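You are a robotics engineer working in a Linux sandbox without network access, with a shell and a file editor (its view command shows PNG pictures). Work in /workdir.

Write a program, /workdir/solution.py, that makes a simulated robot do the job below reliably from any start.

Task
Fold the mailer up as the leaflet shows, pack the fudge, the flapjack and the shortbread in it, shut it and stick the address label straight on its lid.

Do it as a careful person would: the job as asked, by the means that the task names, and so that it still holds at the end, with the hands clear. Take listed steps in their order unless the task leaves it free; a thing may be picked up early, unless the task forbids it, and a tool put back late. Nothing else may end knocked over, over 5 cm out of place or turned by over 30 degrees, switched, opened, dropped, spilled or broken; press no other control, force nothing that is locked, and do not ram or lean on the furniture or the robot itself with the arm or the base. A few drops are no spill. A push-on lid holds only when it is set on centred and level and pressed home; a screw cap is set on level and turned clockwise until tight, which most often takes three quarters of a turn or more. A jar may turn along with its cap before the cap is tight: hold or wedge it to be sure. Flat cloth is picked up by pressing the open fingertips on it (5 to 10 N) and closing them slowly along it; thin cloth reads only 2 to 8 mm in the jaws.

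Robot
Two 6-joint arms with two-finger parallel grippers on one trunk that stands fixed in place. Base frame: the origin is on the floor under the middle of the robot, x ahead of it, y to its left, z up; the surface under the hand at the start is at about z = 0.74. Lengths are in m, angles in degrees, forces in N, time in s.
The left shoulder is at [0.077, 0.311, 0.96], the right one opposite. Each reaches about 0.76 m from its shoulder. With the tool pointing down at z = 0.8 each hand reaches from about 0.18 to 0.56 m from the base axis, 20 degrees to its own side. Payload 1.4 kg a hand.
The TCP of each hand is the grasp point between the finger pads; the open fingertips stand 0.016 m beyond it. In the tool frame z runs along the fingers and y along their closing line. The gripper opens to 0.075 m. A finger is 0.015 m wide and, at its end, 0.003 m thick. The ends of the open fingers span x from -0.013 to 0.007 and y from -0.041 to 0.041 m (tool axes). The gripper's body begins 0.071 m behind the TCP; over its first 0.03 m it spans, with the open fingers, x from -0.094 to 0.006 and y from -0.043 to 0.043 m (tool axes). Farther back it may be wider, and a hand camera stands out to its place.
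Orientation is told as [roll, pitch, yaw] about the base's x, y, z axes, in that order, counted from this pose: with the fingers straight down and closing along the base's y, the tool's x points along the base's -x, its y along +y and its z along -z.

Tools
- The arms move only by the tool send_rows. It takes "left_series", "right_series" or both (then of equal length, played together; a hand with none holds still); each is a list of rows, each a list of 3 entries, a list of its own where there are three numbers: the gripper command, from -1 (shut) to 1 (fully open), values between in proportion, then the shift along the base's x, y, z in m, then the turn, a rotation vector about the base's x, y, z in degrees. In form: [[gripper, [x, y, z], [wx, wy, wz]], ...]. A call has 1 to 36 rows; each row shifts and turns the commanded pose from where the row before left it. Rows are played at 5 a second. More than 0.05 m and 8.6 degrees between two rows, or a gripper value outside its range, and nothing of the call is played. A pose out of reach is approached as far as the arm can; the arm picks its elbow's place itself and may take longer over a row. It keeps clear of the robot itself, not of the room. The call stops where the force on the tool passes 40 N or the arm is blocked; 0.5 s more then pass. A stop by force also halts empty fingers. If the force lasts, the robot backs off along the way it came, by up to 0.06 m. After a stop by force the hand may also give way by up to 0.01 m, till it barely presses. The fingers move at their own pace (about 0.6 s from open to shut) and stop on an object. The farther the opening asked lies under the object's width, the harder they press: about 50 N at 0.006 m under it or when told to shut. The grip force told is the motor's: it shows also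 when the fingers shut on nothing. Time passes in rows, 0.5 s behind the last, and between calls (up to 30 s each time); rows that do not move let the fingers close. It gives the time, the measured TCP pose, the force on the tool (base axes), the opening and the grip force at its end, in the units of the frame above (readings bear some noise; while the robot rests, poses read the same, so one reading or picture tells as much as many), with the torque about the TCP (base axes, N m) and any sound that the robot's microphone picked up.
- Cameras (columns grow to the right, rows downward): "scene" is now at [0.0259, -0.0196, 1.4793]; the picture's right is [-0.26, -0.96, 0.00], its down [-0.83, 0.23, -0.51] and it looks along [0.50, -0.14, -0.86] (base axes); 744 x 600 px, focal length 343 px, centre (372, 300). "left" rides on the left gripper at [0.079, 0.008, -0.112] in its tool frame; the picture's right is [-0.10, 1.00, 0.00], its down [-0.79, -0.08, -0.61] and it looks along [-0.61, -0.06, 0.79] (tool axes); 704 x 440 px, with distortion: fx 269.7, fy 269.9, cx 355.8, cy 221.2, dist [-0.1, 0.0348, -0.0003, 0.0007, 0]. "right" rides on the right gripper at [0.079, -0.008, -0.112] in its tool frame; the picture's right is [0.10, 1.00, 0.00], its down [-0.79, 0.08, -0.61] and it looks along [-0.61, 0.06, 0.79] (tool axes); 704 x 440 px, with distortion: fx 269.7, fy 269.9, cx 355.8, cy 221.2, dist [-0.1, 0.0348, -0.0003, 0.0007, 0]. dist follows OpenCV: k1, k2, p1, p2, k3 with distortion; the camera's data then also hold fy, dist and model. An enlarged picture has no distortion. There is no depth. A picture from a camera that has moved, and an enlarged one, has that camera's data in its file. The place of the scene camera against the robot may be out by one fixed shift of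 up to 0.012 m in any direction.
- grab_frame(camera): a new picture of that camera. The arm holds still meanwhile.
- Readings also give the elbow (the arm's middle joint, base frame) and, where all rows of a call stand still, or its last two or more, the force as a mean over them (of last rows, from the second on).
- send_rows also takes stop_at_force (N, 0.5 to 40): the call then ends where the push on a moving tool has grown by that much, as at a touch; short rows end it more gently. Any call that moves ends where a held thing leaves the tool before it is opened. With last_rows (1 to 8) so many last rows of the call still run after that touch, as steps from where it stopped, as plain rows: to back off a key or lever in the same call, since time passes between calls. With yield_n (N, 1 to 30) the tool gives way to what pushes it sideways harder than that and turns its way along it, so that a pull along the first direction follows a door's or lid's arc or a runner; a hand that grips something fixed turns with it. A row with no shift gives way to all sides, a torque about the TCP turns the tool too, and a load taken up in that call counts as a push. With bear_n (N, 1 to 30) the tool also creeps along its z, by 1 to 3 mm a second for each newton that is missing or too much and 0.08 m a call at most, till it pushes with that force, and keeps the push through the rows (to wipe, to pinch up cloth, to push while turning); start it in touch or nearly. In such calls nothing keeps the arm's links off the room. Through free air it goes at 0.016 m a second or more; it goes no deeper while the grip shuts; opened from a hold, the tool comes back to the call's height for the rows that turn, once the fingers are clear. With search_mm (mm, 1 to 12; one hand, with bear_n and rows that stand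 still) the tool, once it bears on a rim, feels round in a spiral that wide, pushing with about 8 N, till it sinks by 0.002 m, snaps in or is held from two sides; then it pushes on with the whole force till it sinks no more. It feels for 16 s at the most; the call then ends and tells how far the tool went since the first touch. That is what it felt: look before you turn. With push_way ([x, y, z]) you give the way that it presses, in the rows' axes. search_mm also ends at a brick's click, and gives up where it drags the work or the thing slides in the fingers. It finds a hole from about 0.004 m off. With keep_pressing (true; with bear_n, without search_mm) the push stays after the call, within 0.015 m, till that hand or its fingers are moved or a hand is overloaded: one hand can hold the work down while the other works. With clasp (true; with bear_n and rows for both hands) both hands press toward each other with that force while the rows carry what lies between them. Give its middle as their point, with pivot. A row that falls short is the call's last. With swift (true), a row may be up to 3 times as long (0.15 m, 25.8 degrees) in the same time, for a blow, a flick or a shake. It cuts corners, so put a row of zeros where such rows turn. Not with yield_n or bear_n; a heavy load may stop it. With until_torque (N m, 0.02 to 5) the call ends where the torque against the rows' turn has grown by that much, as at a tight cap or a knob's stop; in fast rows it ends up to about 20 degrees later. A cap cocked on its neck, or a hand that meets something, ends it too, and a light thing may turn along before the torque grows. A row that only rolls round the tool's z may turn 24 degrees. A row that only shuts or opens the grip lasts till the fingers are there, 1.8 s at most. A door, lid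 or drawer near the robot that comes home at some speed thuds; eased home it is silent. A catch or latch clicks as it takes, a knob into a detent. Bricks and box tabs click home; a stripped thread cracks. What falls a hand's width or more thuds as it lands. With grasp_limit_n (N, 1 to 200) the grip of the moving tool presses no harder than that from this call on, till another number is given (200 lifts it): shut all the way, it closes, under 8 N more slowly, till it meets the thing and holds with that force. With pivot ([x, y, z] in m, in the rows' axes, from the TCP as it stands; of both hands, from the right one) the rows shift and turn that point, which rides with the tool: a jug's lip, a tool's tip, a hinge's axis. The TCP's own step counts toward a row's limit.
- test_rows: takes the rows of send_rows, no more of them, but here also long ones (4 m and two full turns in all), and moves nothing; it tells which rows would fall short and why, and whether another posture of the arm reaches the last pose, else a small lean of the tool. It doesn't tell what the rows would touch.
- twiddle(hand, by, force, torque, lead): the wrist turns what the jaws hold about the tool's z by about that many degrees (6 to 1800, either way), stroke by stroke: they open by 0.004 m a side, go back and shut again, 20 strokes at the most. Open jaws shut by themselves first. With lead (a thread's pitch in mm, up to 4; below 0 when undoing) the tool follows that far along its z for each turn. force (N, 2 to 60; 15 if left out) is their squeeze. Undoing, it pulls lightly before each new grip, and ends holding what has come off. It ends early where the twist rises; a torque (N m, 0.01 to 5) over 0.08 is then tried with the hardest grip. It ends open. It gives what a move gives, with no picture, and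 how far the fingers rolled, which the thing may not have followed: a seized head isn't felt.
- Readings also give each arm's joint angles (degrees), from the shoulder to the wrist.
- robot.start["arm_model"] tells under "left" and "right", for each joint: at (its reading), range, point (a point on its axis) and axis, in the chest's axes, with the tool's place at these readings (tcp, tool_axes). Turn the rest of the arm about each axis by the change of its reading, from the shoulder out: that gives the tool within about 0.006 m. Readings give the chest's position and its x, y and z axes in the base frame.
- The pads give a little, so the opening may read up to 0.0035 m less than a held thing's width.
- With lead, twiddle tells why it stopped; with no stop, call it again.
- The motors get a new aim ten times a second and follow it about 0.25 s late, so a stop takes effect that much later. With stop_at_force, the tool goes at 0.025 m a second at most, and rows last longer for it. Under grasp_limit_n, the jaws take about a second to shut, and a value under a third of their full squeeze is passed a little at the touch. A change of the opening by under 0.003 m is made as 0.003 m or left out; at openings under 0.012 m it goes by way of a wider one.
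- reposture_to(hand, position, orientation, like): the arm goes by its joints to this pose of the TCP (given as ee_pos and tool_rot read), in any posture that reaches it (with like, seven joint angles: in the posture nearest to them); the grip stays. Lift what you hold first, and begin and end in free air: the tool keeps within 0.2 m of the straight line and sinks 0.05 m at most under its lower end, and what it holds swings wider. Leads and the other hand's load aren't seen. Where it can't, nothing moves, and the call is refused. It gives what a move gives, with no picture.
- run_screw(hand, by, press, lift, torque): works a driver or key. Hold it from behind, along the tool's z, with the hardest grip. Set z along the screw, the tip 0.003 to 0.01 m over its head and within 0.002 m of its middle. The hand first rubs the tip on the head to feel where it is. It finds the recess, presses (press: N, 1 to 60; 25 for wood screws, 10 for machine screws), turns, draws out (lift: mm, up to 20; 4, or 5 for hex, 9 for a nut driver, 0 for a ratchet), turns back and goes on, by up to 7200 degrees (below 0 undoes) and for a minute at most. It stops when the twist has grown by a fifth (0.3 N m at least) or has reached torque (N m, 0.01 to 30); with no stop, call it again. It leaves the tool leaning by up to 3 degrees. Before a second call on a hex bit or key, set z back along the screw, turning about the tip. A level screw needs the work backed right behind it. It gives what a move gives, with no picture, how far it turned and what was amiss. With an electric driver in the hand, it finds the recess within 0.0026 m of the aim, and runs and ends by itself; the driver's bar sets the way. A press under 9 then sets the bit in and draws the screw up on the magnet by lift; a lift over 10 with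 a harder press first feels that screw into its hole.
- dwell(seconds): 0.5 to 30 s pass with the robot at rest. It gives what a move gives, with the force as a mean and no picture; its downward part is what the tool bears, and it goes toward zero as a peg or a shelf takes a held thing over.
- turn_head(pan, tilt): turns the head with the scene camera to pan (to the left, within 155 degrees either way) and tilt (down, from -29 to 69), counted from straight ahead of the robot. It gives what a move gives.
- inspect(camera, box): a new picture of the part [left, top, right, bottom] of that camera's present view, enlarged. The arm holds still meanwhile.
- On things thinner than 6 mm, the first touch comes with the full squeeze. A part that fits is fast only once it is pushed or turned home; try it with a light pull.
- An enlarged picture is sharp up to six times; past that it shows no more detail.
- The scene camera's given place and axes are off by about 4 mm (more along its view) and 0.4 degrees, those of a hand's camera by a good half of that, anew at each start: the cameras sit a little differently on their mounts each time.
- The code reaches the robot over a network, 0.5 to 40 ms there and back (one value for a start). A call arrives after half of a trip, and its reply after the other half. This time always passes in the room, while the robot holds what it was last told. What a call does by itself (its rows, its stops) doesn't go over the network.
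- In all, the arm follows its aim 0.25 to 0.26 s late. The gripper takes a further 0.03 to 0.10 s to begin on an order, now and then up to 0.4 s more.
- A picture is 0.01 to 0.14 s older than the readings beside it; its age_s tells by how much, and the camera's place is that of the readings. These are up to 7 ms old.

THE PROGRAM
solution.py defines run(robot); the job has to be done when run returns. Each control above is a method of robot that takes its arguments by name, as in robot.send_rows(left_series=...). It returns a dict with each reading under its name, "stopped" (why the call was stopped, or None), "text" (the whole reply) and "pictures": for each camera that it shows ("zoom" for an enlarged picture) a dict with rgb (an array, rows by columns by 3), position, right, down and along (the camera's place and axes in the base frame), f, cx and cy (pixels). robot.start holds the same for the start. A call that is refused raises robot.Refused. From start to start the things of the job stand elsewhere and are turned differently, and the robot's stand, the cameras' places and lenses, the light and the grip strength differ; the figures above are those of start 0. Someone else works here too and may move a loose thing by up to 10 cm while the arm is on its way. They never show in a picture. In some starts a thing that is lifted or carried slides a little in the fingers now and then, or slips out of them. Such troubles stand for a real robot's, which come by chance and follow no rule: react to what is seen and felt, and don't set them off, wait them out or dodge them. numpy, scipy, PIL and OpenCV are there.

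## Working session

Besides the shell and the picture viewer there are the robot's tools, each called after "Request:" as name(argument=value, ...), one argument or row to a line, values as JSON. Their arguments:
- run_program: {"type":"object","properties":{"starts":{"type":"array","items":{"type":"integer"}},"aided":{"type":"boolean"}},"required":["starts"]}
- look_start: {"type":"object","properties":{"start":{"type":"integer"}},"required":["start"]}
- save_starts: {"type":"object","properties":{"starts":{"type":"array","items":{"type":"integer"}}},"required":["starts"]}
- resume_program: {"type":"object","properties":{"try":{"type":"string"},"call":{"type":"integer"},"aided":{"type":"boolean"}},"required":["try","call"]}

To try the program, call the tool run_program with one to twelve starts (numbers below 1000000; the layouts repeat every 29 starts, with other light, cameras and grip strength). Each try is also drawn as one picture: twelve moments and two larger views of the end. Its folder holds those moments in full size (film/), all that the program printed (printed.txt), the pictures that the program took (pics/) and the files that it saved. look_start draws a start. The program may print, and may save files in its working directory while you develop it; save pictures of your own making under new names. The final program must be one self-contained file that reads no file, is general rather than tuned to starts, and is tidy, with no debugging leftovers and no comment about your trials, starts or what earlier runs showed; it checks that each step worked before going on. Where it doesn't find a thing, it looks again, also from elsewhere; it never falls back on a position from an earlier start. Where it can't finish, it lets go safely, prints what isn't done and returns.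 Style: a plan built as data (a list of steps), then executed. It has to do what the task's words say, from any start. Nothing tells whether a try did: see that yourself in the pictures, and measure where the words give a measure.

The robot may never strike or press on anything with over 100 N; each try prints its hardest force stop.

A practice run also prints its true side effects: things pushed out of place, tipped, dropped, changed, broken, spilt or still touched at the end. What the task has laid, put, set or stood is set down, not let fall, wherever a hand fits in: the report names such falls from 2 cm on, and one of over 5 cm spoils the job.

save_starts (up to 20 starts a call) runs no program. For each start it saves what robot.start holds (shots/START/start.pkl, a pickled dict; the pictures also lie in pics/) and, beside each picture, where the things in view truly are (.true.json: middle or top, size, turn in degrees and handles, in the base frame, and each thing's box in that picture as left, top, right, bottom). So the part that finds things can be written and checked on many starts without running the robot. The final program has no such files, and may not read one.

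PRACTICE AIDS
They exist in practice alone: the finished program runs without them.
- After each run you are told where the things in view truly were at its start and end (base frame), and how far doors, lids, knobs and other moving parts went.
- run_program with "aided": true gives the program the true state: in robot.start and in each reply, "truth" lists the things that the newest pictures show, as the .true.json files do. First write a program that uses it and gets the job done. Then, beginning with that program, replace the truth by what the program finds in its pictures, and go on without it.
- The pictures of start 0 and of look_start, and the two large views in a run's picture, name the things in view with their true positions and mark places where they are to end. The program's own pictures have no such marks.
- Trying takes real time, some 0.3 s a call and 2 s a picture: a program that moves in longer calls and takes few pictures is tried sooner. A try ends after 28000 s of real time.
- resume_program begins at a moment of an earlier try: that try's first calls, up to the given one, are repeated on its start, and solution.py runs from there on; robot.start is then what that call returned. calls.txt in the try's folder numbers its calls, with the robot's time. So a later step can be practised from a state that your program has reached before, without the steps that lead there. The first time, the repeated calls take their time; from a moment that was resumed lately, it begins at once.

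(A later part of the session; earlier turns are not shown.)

```bash
cd /workdir && ls && wc -l src/*.py e.py && cat e.py && cat mk
```

```text
chk.py
d.py
dry.py
e.py
e2.py
fitarm.py
fitbody.py
geo.py
kin.py
lay.py
lay2.py
lg
lg2
lib0.py
lib1.py
mk
mock.py
mont.py
ops.py
pics
rect.py
runs
shots
solution.py
spheres.npy
src
st.py
start0
t1.py
t2.py
t3.py
t4.py
t5.py
t6.py
t7.py
t8.py
tail.py
vis.py
vt.py
  192 src/a_arm.py
  291 src/b_vis.py
  209 src/c_rig.py
  393 src/d_job.py
   82 src/dev.py
   19 e.py
 1186 total
GRIP=12
def main(g):
    g.park()
    g.look(back=2,lid=8,flap=5)
    g.grip_front('right',50,40,40); g.slide('right',x=450,y=-20,yaw=-90); g.let_go('right'); g.park('right')
    g.look(lid=8,flap=5)
    g.save('far')
    g.fold_flap('right'); g.park('right')
    g.look(lid=8,flap=12)
    g.save('flap')
    g.tuck_wings()
    g.save('wings')
    g.tuck_flap('right'); g.park()
    g.look(lid=8,flap=8)
    g.save('tucked')
    if g.robot.r.__class__.__name__!='Mock' and g.robot.T['mailer tuck flap']['now']<90: return
    g.press_lid('right'); g.park('right')
    g.look(lid=8)
    g.save('shut')
#!/usr/bin/env python3
"""mk [RUN STATE]: builds the development solution.py, optionally from a saved state"""
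import os,sys,glob,base64,pickle
st=None
if len(sys.argv)>2:
    d=glob.glob(f'/workdir/runs/{sys.argv[1]}*/state_{sys.argv[2]}.pkl')[0]; b=open(d,'rb').read(); st=base64.b64encode(b).decode(); print('resume',d.split('/')[3],pickle.loads(b)[0])
open('/workdir/solution.py','w').write(''.join(open('/workdir/'+f).read() for f in('src/a_arm.py','src/b_vis.py','src/c_rig.py','src/d_job.py','src/dev.py',os.environ.get('E','e.py')))+'\nSTATE=%r\n'%st)
```

```bash
cd /workdir && cat src/d_job.py
```

```text
WORK_X = 368
WALL = 68.7
LID, FLAP = 131, 249.4


def finger(hand, width):
    """The tip of the finger that faces the lid, when the hand stands over the front wall with its camera outward."""
    return V(-2, -SIDE[hand] * (width / 2 + 1.5), 16)


class Job(Rig):
    def survey(self):
        self.park()
        self.take(self.robot.turn_head(pan=0, tilt=60))
        self.find_blank(ez=10, wx=.4, wy=.4)
        self.calibrate()
        self.park()
        self.find_blank()

    def square_up(self, y=None):
        """Drags the flat mailer, under two fingertips, to where both hands reach it."""
        goal = dict(x=WORK_X, y=self.box['y'] if y is None else y, yaw=-90)
        hand = 'left' if self.box['y'] + goal['y'] > 0 else 'right'
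        s = SIDE[hand]
        on = Aim(V(s * 40, max(-60, 300 - min(self.box['x'], WORK_X)), CARD), axes(-Z, s * X), OPEN)
        there = self.frame.into(Frame(dict(FLAT, **goal)).out(on))
        drag = 5 * unit(there.point - on.point) * min(1, norm(there.point - on.point) / 10)
        self.move({hand: [on.moved(70 * Z), on.moved(15 * Z)]})
        self.move({hand: [on, on._replace(force=-7 * Z), on._replace(force=-14 * Z)]}, step=10, rest=1)
        self.move({hand: [on._replace(force=drag - 14 * Z), there._replace(force=drag - 14 * Z)]}, step=12, turn=3, rest=1)
        self.move({hand: [there._replace(force=-14 * Z), there._replace(force=-7 * Z), there, there.moved(15 * Z), there.moved(80 * Z)]})
        self.park(hand)
        self.find_blank()

    def raise_front(self, hand='right'):
        """Pinches the front wall from its crease to its edge and tips it up, stroke by stroke."""
        s = SIDE[hand]
        upright = axes(-Z, s * X)

        def pinch(tilt, width, press=12, jaws=None):
            return Aim(V(s * 50, FRONT + 2.3, CARD), spin(X, -tilt) @ upright, width if jaws is None else jaws, finger(hand, width), -press * Z)

        self.move({hand: [pinch(-2, OPEN, 0).moved(70 * Z), pinch(-2, OPEN, 0).moved(14 * Z)]})
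        self.settle(hand)
        self.move({hand: [pinch(-2, OPEN, 0), pinch(-2, OPEN, 7), pinch(-2, OPEN)]}, step=7, rest=1)
        angle = 0
        for _ in range(2):
            self.move({hand: [pinch(-2, WALL * cos(angle) + 1, jaws=0)]}, rest=4, grasp_limit_n=9)
            self.peek(hand)
            span = self.arm[hand].width
            self.arm[hand].aim = self.arm[hand].aim._replace(width=0)
            self.move({hand: [pinch(50, span, jaws=0)]}, turn=5, rest=1)
            self.peek(hand)
            self.move({hand: [pinch(35, span, jaws=0), pinch(35, OPEN), pinch(35, OPEN), pinch(-2, OPEN)]})
            self.peek(hand)
            angle += 29
        self.move({hand: [pinch(0, w) for w in np.linspace(OPEN, CARD, 10)]}, rest=3, grasp_limit_n=25)
        self.peek(hand)
        self.move({hand: [pinch(0, CARD, 3, 0), pinch(20, CARD, 3, 0)]}, turn=5, rest=1)
        self.peek(hand)
        self.move({hand: [pinch(0, CARD, 3, 0), pinch(0, CARD, 0, 30), pinch(0, CARD, 0, 30), pinch(0, CARD, 0, 30).moved(100 * Z)]})
        self.park(hand)
        self.box['front'] = 88.
        self.look(front=20, fearL=5, fearR=5)

    def grip_front(self, hand, x=70, z=10, lean=32):
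        """Sets one fingertip in the front crease and closes the other on the wall, which stands it upright."""
        s = SIDE[hand]
        R = spin(X, -3) @ spin(Y, s * lean) @ axes(-Z, s * X)

        def pinch(width, gap=0):
            return Aim(V(s * x, FRONT + 3 + gap, z), R, width, finger(hand, max(width, CARD)))

        wide = min(WALL * cos(self.box['front']) + 22, OPEN)
        self.move({hand: [pinch(wide, 5).moved((130 - z) * Z), pinch(wide, 5).moved((80 - z) * Z)]})
        self.move({hand: [pinch(wide, 5)] + [pinch(width) for width in np.arange(wide - 12, 4, -7)] + [pinch(0)]}, step=25, rest=2, grasp_limit_n=200)
        if not 1 < self.arm[hand].width < 5:
            raise Trouble('the front wall is not in the jaws')
        self.box['front'] = 93.
        self.attach(hand, 'front')
        self.box['front'] = 90.
        self.move({hand: [self.carry(hand)]})

    def slide(self, hand, **place):
        """Draws the mailer over the table by the wall in that hand."""
        start, end = self.carry(hand), self.carry(hand, **place)
        self.move({hand: [start.moved(8 * Z), end.moved(8 * Z), end]}, step=25, turn=4, rest=1)
        self.box.update(place)
        self.shift((self.now(hand).point - self.aim(hand).point) * V(1, 1, 0))

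    def fold_back(self, hand='right'):
        """Pins the back wall to the table, and swings the base over it by the front wall."""
        other, s = OTHER[hand], SIDE[hand]
        self.grip_front(hand, lean=25)
        self.slide(hand, x=308)

        def swing(up, wall, across, along):
            force = across * V(0, sin(up), cos(up)) + along * V(0, cos(up), -sin(up))
            return self.carry(hand, pitch=-up, front=wall - up).moved(2 * BACK * V(0, 1 - cos(up), sin(up)), force=force)

        pin = Aim(V(-s * 70, BACK + 56, CARD), spin(X, -12) @ spin(Y, -s * 25) @ axes(-Z, -s * X))
        self.move({other: [pin.moved(90 * Z), pin.moved(15 * Z)]})
        self.move({other: [pin, pin._replace(force=-14 * Z)]}, step=8, rest=1)
        self.move({hand: [swing(up, 90 + up / 8, 2 + up / 30, 1) for up in (15, 30, 45, 60, 75, 93)]}, step=20, rest=1)
        self.insist(hand, Y)
        across = self.aim(hand).force[1]
        self.move({hand: [swing(93, 101, across, 12)]}, rest=1)
        self.peek()
        self.move({other: [pin, pin.moved(V(-s * 20, 10, 30)), pin.moved(V(-s * 120, 10, 130))]})
        self.move({hand: [swing(up, 102, across, along) for up, along in ((102, 10), (115, 7), (128, 5), (140, 5))]}, step=20, rest=1)
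        self.wait(10)
        self.move({hand: [swing(up, 90 + up / 12, across, along) for up, across, along in ((125, 2.5, 3), (105, 1.5, 3), (85, 0, 2), (60, 0, 0), (40, 0, 0), (20, 0, 0), (0, 0, 0))]}, step=20, rest=1)
        self.box.update(back=65.)
        self.slide(hand, x=WORK_X)
        self.park(other)
        self.look(back=6, lid=3, front=3, bearL=5, bearR=5)

    def let_go(self, hand, back=100):
        """Opens the jaws and draws them off along the fingers."""
        free = self.aim(hand)._replace(width=30, force=np.zeros(3))
        self.move({hand: [free]}, rest=1)
        self.move({hand: [free.moved(-back * free.R[:, 2])]})
        self.grips.pop(hand, None)

    def set_back(self, hand='left'):
        """Bends the back wall nearly flat onto the base by its ear, so that it stays upright afterwards."""
        s, other = SIDE[hand], OTHER[hand]
        ear = 'bear' + 'LR'[s > 0]
        grip = Aim(V(s * 130, BACK + 44, CARD / 2), axes(V(-s * cos(55), -sin(55), 0), Y))

        def bend(wall, kink=0, force=0):
            return self.on(ear, grip, back=wall, **{ear: -kink}).about(TIP - 20 * Z)._replace(force=-force * Z)

        self.slide(other, x=375, yaw=-90)
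        astride = bend(self.box['back'] + 7)._replace(width=40)
        self.move({hand: [astride.moved(V(s * 90, 0, 70)), astride.moved(-45 * astride.R[:, 2])]})
        self.settle(hand)
        self.move({hand: [astride, astride._replace(width=0)]}, step=15, rest=1, grasp_limit_n=200)
        self.let_go(other)
        self.park(other)
        arc = (80, 0, 4), (100, 0, 6), (120, 0, 8), (138, 14, 12), (147, 34, 16), (155, 54, 19)
        self.move({hand: [bend(*each) for each in arc]}, turn=5, rest=1)
        self.peek()
        self.insist(hand, -Z, 2, 6)
        self.wait(5)
        self.wait(5)
        self.peek()
        self.move({hand: [bend(wall, kink, force / 2) for wall, kink, force in arc[-2:1:-1]] + [bend(105), bend(90)]}, turn=5, rest=1)
        self.peek()
        self.let_go(hand, 60)
        self.box.update(back=90., front=40., bearR=-25.)
        self.look(back=6, lid=3, front=15, bearL=5, bearR=8)

    def fold_ear(self, hand, wall):
        """Pushes an ear well past square with the shut fingers."""
        s, toward = SIDE[hand], 1 if wall == 'front' else -1
        name = wall[0] + 'ear' + 'LR'[s > 0]

        def push(angle, off=5, force=0):
            face = self.on(name, Aim(V(s * 140, -toward * (BACK + 32), -off), np.eye(3), force=force * Z), **{name: angle})
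            if wall == 'front':
                return face._replace(R=spin(Y, s * 38) @ axes(-Z, s * X))
            return face._replace(R=spin(Z, -s * .4 * angle) @ spin(Y, s * 42) @ axes(-Z, -Y))

        first = int(min(self.box[name], 0))
        start = push(first, 22)
        self.move({hand: [start.moved(V(s * 70, 0, 90)), start.moved(V(s * 30, 0, 30)), start]})
        self.move({hand: [push(angle, force=.5 + angle / 100) for angle in np.linspace(first, 144 if wall == 'back' else 134, 13)]}, rest=1)
        self.wait(4)
        self.move({hand: [push(angle, off) for angle, off in ((130, 5), (110, 8), (90, 14), (80, 24))]})
        self.move({hand: [self.aim(hand).moved(V(s * 50, -30 * (wall == 'back'), 70))]})
        self.box[name] = 80.

    def draw_back_up(self, hand):
        """Draws the back wall upright by its folded ear."""
        grip = Aim(V(SIDE[hand] * 97, BACK + 31, 33), axes(V(0, -cos(46), -sin(46)), Z))
        astride = self.on('back', grip, back=78).moved(SIDE[hand] * 4 * X, width=42)
        self.move({hand: [astride.moved(-70 * astride.R[:, 2]), astride]})
        self.move({hand: [self.on('back', grip, back=78)]}, rest=2, grasp_limit_n=200)
        self.move({hand: [self.on('back', grip, back=angle) for angle in (84, 96)]}, turn=4, rest=2)
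        self.move({hand: [self.on('back', grip, back=88)]})
        self.let_go(hand, 70)

    def roll_side(self, hand):
        """Lifts a side wall, rolls it over the ears and squeezes its tabs into the slots."""
        s, other = SIDE[hand], OTHER[hand]

        def tip(x, z, lean, width=0, push=(0, 0), y=-20):
            R = spin(X, 15) @ spin(Y, s * lean) @ axes(-Z, -Y)
            return Aim(V(s * x, y, z), R, width, V(-2, np.sign(R[0, 1]) * -s * (width / 2 + 1.5), 16), V(-s * push[0], 0, push[1]))

        self.move({other: [self.carry(other, roll=-s * 10).moved((98 * sin(10) + 2) * Z)], hand: [tip(266, 90, 40)]})
        self.move({hand: [tip(259, 20, 40), tip(225, 16, 42)]}, step=20)
        self.peek()
        self.move({hand: [tip(217, 52, 48)], other: [self.carry(other)]}, step=15)

        def astride(z, width, inward, down, lean=0):
            aim = tip(101, z, lean, width, (inward, -down))
            return aim._replace(at=aim.at * V(1, -1, 1) + np.sign(aim.at[1]) * 1.5 * Y)

        def braced(force):
            return [self.carry(other)._replace(force=s * force * X)]

        self.move({hand: [tip(185, 80, 48, 20, (1, 1)), tip(140, 98, 40, 50, (2.5, .5)), tip(92, 108, 25, 70, (4, 0)),
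                          tip(68, 100, 18, 70, (5, -3)), tip(52, 84, 14, 66, (5, -6)), tip(50, 68, 12, 62, (4, -7))], other: braced(2)}, step=12, rest=1)
        self.peek()
        self.move({hand: [astride(54, 46, 8, 8, 8), astride(42, 40, 8, 10, 3)], other: braced(4)}, step=6, rest=1)
        self.peek()
        self.move({hand: [astride(28, 32, 8, 10, 2), astride(24, 20, 8, 7, 2)]}, step=6, rest=1)
        self.peek()
        shut = astride(27, 9, 0, 0)._replace(width=0)
        self.move({hand: [shut], other: braced(0)}, rest=4, grasp_limit_n=200)
        self.peek()
        self.move({hand: [shut]}, rest=3, grasp_limit_n=12)
        for force in (8, 16, 22, 28):
            self.move({hand: [shut._replace(force=-force * Z)]}, rest=2)
        self.move({hand: [shut]}, grasp_limit_n=200)
        self.let_go(hand, 70)
        self.seat(hand)

    def seat(self, hand):
        """Presses on the rolled wall's ridge till its tabs click into the slots."""
        s, side = SIDE[hand], 'LR'[SIDE[hand] > 0]
        ridge = Aim(V(s * 93, -12, 71), axes(-Z, s * X), 40)
        self.move({hand: [ridge.moved(V(s * 10, -10, 28)), ridge.moved(12 * Z)]})
        self.move({hand: [ridge._replace(force=-force * Z) for force in (0, 7, 14, 21)]}, step=8, rest=3)
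        self.move({hand: [ridge, ridge.moved(V(s * 10, -10, 40))]})
        self.box.update({name + side: 90. for name in ('fear', 'bear', 'outer', 'top', 'inner')})

    def change_hands(self, hand, **place):
        """Passes the front wall to this hand, which takes it clear of the finished side."""
        self.let_go(OTHER[hand])
        self.park()
        self.box['front'] = 82.
        self.look(front=5, back=5)
        self.grip_front(hand, 50, 40, 40)
        self.slide(hand, **place)

    # ------------------------------------------------------------ packing
    def stand_aside(self, hand):
        self.move({hand: [Aim(V(SIDE[hand] * 500, 210, 230), axes(-Z, V(SIDE[hand], -1, 0)))]}, ROOM)

    def locate(self, name):
        """The middle of a sweet and the way of its long side, from the scene camera."""
        wide = find_sweet(self.scene(), name, V(440, 270), 330, TABLE + BOARD)
        close = wide and find_sweet(self.zoom(wide[0], 130), name, wide[0], 90, TABLE + BOARD)
        if not close:
            raise Trouble(f'the {name} is not to be seen')
        return close[:2]

    def pinch_for(self, middle, way):
        """An aim astride a sweet that leans along it, as it must to fit in the mailer later; None if it is out of reach."""
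        way = way * np.sign(way[1])
        for lean in (0, 4, -4, 8, -8):
            for end in (1, -1):
                R = spin(way, -lean) @ axes(-Z * cos(30) - end * way * sin(30), end * way)
                aim = self.frame.into(Aim(middle, R, 72))
                if self.reaches('left', aim) and self.reaches('left', aim.moved(70 * Z)):
                    return aim

    def pick(self, name):
        hand = 'left'
        middle, way = self.locate(name)
        for _ in range(3):
            grip = self.pinch_for(middle, way)
            self.move({hand: [grip.moved(130 * Z), grip.moved(65 * Z)]}, rest=1)
            seen = find_sweet(self.hand_view(hand), name, middle, 170, TABLE + BOARD)
            log('   seen', seen, middle, way)
            if not seen:
                raise Trouble(f'the {name} is not under the hand')
            moved = norm(seen[0] - middle) > 12 or abs(seen[1] @ way) < cos(10)
            middle, way = seen[:2]
            if not moved:
                break
        grip = self.pinch_for(middle, way)
        self.move({hand: [grip.moved(25 * Z)]})
        self.settle(hand)
        self.move({hand: [grip, grip.moved(-16 * Z)]}, step=10, rest=1)
        floor = self.now(hand).point[2]
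        grip = grip.moved((floor + 5 - grip.point[2]) * Z)
        self.move({hand: [grip.moved(4 * Z), grip]})
        self.move({hand: [grip._replace(width=0)]}, rest=3, grasp_limit_n=GRIP)
        self.grips[hand] = self.now(hand).point[2] - floor
        self.move({hand: [grip.moved(120 * Z, width=0)]})

    def put(self, x, drop=0):
        hand = 'left'
        inside = Aim(V(x, 3, CARD + self.grips.pop(hand) + drop), axes(V(0, sin(30), -cos(30)), -Y))
        self.move({hand: [inside.moved(V(-190 - x, -30, 120)), inside.moved(V(0, -10, 105)), inside.moved(80 * Z)]})
        self.settle(hand)
        self.peek(hand)
        self.move({hand: [inside.moved(25 * Z), inside.moved(-2 * Z)]}, step=15, rest=1)
        self.move({hand: [inside._replace(width=54)]}, rest=2)
        self.move({hand: [inside.moved(25 * Z, width=54)]}, step=12)

    def spread(self):
        hand = 'left'
        inside = Aim(V(0, 3, 8), axes(V(0, sin(30), -cos(30)), -Y))
        self.move({hand: [inside.moved(25 * Z)]}, rest=2)
        self.settle(hand)
        self.move({hand: [inside]}, step=10, rest=1, grasp_limit_n=200)
        self.move({hand: [inside._replace(width=width) for width in (12, 22, 32, 40, 46)]}, rest=1)
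        self.move({hand: [inside.moved(25 * Z, width=44)]}, step=12)

    def leave_box(self):
        above = self.aim('left')
        self.move({'left': [above.moved(V(0, -10, 70)), above.moved(V(-190, -30, 100))]})
        self.stand_aside('left')

    # ------------------------------------------------------------ shutting
    def fold_flap(self, hand):
        """Takes the tuck flap by its faces and tips it past square, bearing down on the lid so that the mailer stays put."""
        s = SIDE[hand]
        upright = 90 - self.box['back']

        def hold(angle, lid=0, width=0, force=0):
            return self.on('flap', Aim(V(s * 22, FLAP + 44, CARD / 2), axes(V(-s * sin(33), -cos(33), 0), s * X), width), lid=upright + lid, flap=angle)._replace(force=-force * Z)

        astride = hold(16, self.box['lid'] - upright, 50).moved(12 * Y)
        self.move({hand: [astride.moved(V(s * 70, -50, 70)), astride.moved(-45 * astride.R[:, 2])]})
        self.settle(hand)
        self.move({hand: [astride, astride.moved(-6 * Y, width=28), hold(12, 4)]}, step=12, rest=2, grasp_limit_n=200)
        self.move({hand: [hold(35, 0, 0, 3), hold(60, -3, 0, 5), hold(80, -6, 0, 5), hold(98, -10, 0, 5)]}, turn=5, rest=1)
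        self.wait(6)
        self.move({hand: [hold(78, -4, 0, 3), hold(56), hold(56, 0, 24), hold(56, 0, 24)]})
        free = self.aim(hand)
        self.move({hand: [free.moved(-35 * free.R[:, 2]), free.moved(V(s * 120, -40, 50))]})
        self.box.update(lid=upright + 2, flap=53.)

    def wing_grip(self, hand, angle, lid=0, width=0):
        s = SIDE[hand]
        wing = 'wing' + 'LR'[s > 0]
        aim = Aim(V(s * 127, LID + 78, CARD / 2), axes(V(-s * cos(37), -sin(37), 0), -Y), width, force=angle / 60 * Z * (width == 0))
        return self.on(wing, aim, **{wing: angle, 'lid': 90 - self.box['back'] + lid})

    def tuck_wings(self):
        """Turns both wings in at once, so that the mailer itself is not turned, and leads the lid down by them till they are inside."""
        def both(*steps):
            return {hand: [self.wing_grip(hand, *step) for step in steps] for hand in SIDE}

        astride = both((8, self.box['lid'] + self.box['back'] - 90, 44))
        self.move({hand: [aim.moved(-back * aim.R[:, 2]) for back in (90, 50)] for hand, (aim,) in astride.items()})
        self.settle(*SIDE)
        self.move({hand: [aim, aim._replace(width=0)] for hand, (aim,) in astride.items()}, step=15, rest=2, grasp_limit_n=200)
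        self.move(both((25,), (45,), (65,), (80,), (93,)), turn=5, rest=1)
        self.move(both((93, 12), (92, 24), (91, 36)), step=6, turn=4, rest=1)
        self.box.update(wingL=89., wingR=89., lid=33.)

    def leave_wing(self, hand):
        s, free = SIDE[hand], self.aim(hand)._replace(width=13, force=np.zeros(3))
        clear = free.moved(-34 * free.R[:, 2] + s * 3 * X)
        self.move({hand: [free]}, rest=2)
        self.move({hand: [clear]}, step=15)
        self.move({hand: [clear.moved(V(s * 90, 10, 60), R=spin(Z, s * 45) @ spin(X, -30) @ clear.R)]})

    def tuck_flap(self, hand):
        """Pinches lid and flap together from above, and lowers the flap's edge behind the front wall."""
        s = SIDE[hand]

        def roof(lid, flap, force=0, r=44):
            front, back = (self.on(panel, Aim(V(s * 8, FLAP + reach, 0), np.eye(3)), lid=lid, flap=flap).point for panel, reach in (('flap', r), ('lid', -r)))
            R, width = spin(X, max(lid + flap / 2 - 90, -5)) @ spin(Y, s * 20) @ axes(-Z, s * X), min(norm(back - front), OPEN)
            return Aim(front, R, width if flap > 80 else OPEN, V(-2, s * (width if flap > 80 else OPEN) / 2, 18), force * R[:, 2])

        lid, flap = self.box['lid'], self.box['flap']
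        above = roof(lid, flap)
        self.leave_wing(hand)
        self.peek()
        self.move({hand: [above.moved(V(s * 150, 0, 50)), above.moved(45 * Z), above.moved(14 * Z)]})
        self.settle(hand)
        self.move({hand: [above, roof(lid, flap + 8, 1)]}, step=6, rest=1)
        self.peek()
        self.leave_wing(OTHER[hand])
        self.peek()
        for lid, flap, force in (37, 72, 2), (41, 86, 2.5), (45, 98, 2.5), (49, 110, 2.5), (53, 122, 2.5), (60, 122, 2.5), (66, 120, 2.5):
            self.move({hand: [roof(lid, flap, force)]}, step=5, turn=4, rest=1)
            self.peek()
        self.move({hand: [roof(66, 120, 2).about(TIP)._replace(width=OPEN), roof(66, 120).about(TIP).moved(50 * Z, width=OPEN)]}, step=12)
        self.box.update(lid=64., flap=106.)

    def press_lid(self, hand, to=92, seconds=10):
        s = SIDE[hand]

        def press(lid, force=0):
            return self.on('lid', Aim(V(s * 10, FLAP - 22, 0), np.eye(3), force=force * Z), lid=lid)._replace(R=spin(X, 5) @ spin(Y, s * 30) @ axes(-Z, s * X))

        lid = self.box['lid']
        self.move({hand: [press(lid - 15).moved(V(s * 70, -20, 50)), press(lid - 15).moved(25 * Z), press(lid - 10)]})
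        self.move({hand: [press(angle, angle / 18 + 5 * (angle > 85)) for angle in np.linspace(lid, to, 7)]}, step=8, rest=1)
        self.peek()
        self.wait(seconds)
        self.move({hand: [press(to - 4), press(to - 18), press(to - 18).moved(V(s * 60, -20, 50))]})
        self.box.update(lid=min(to, 90.))
```

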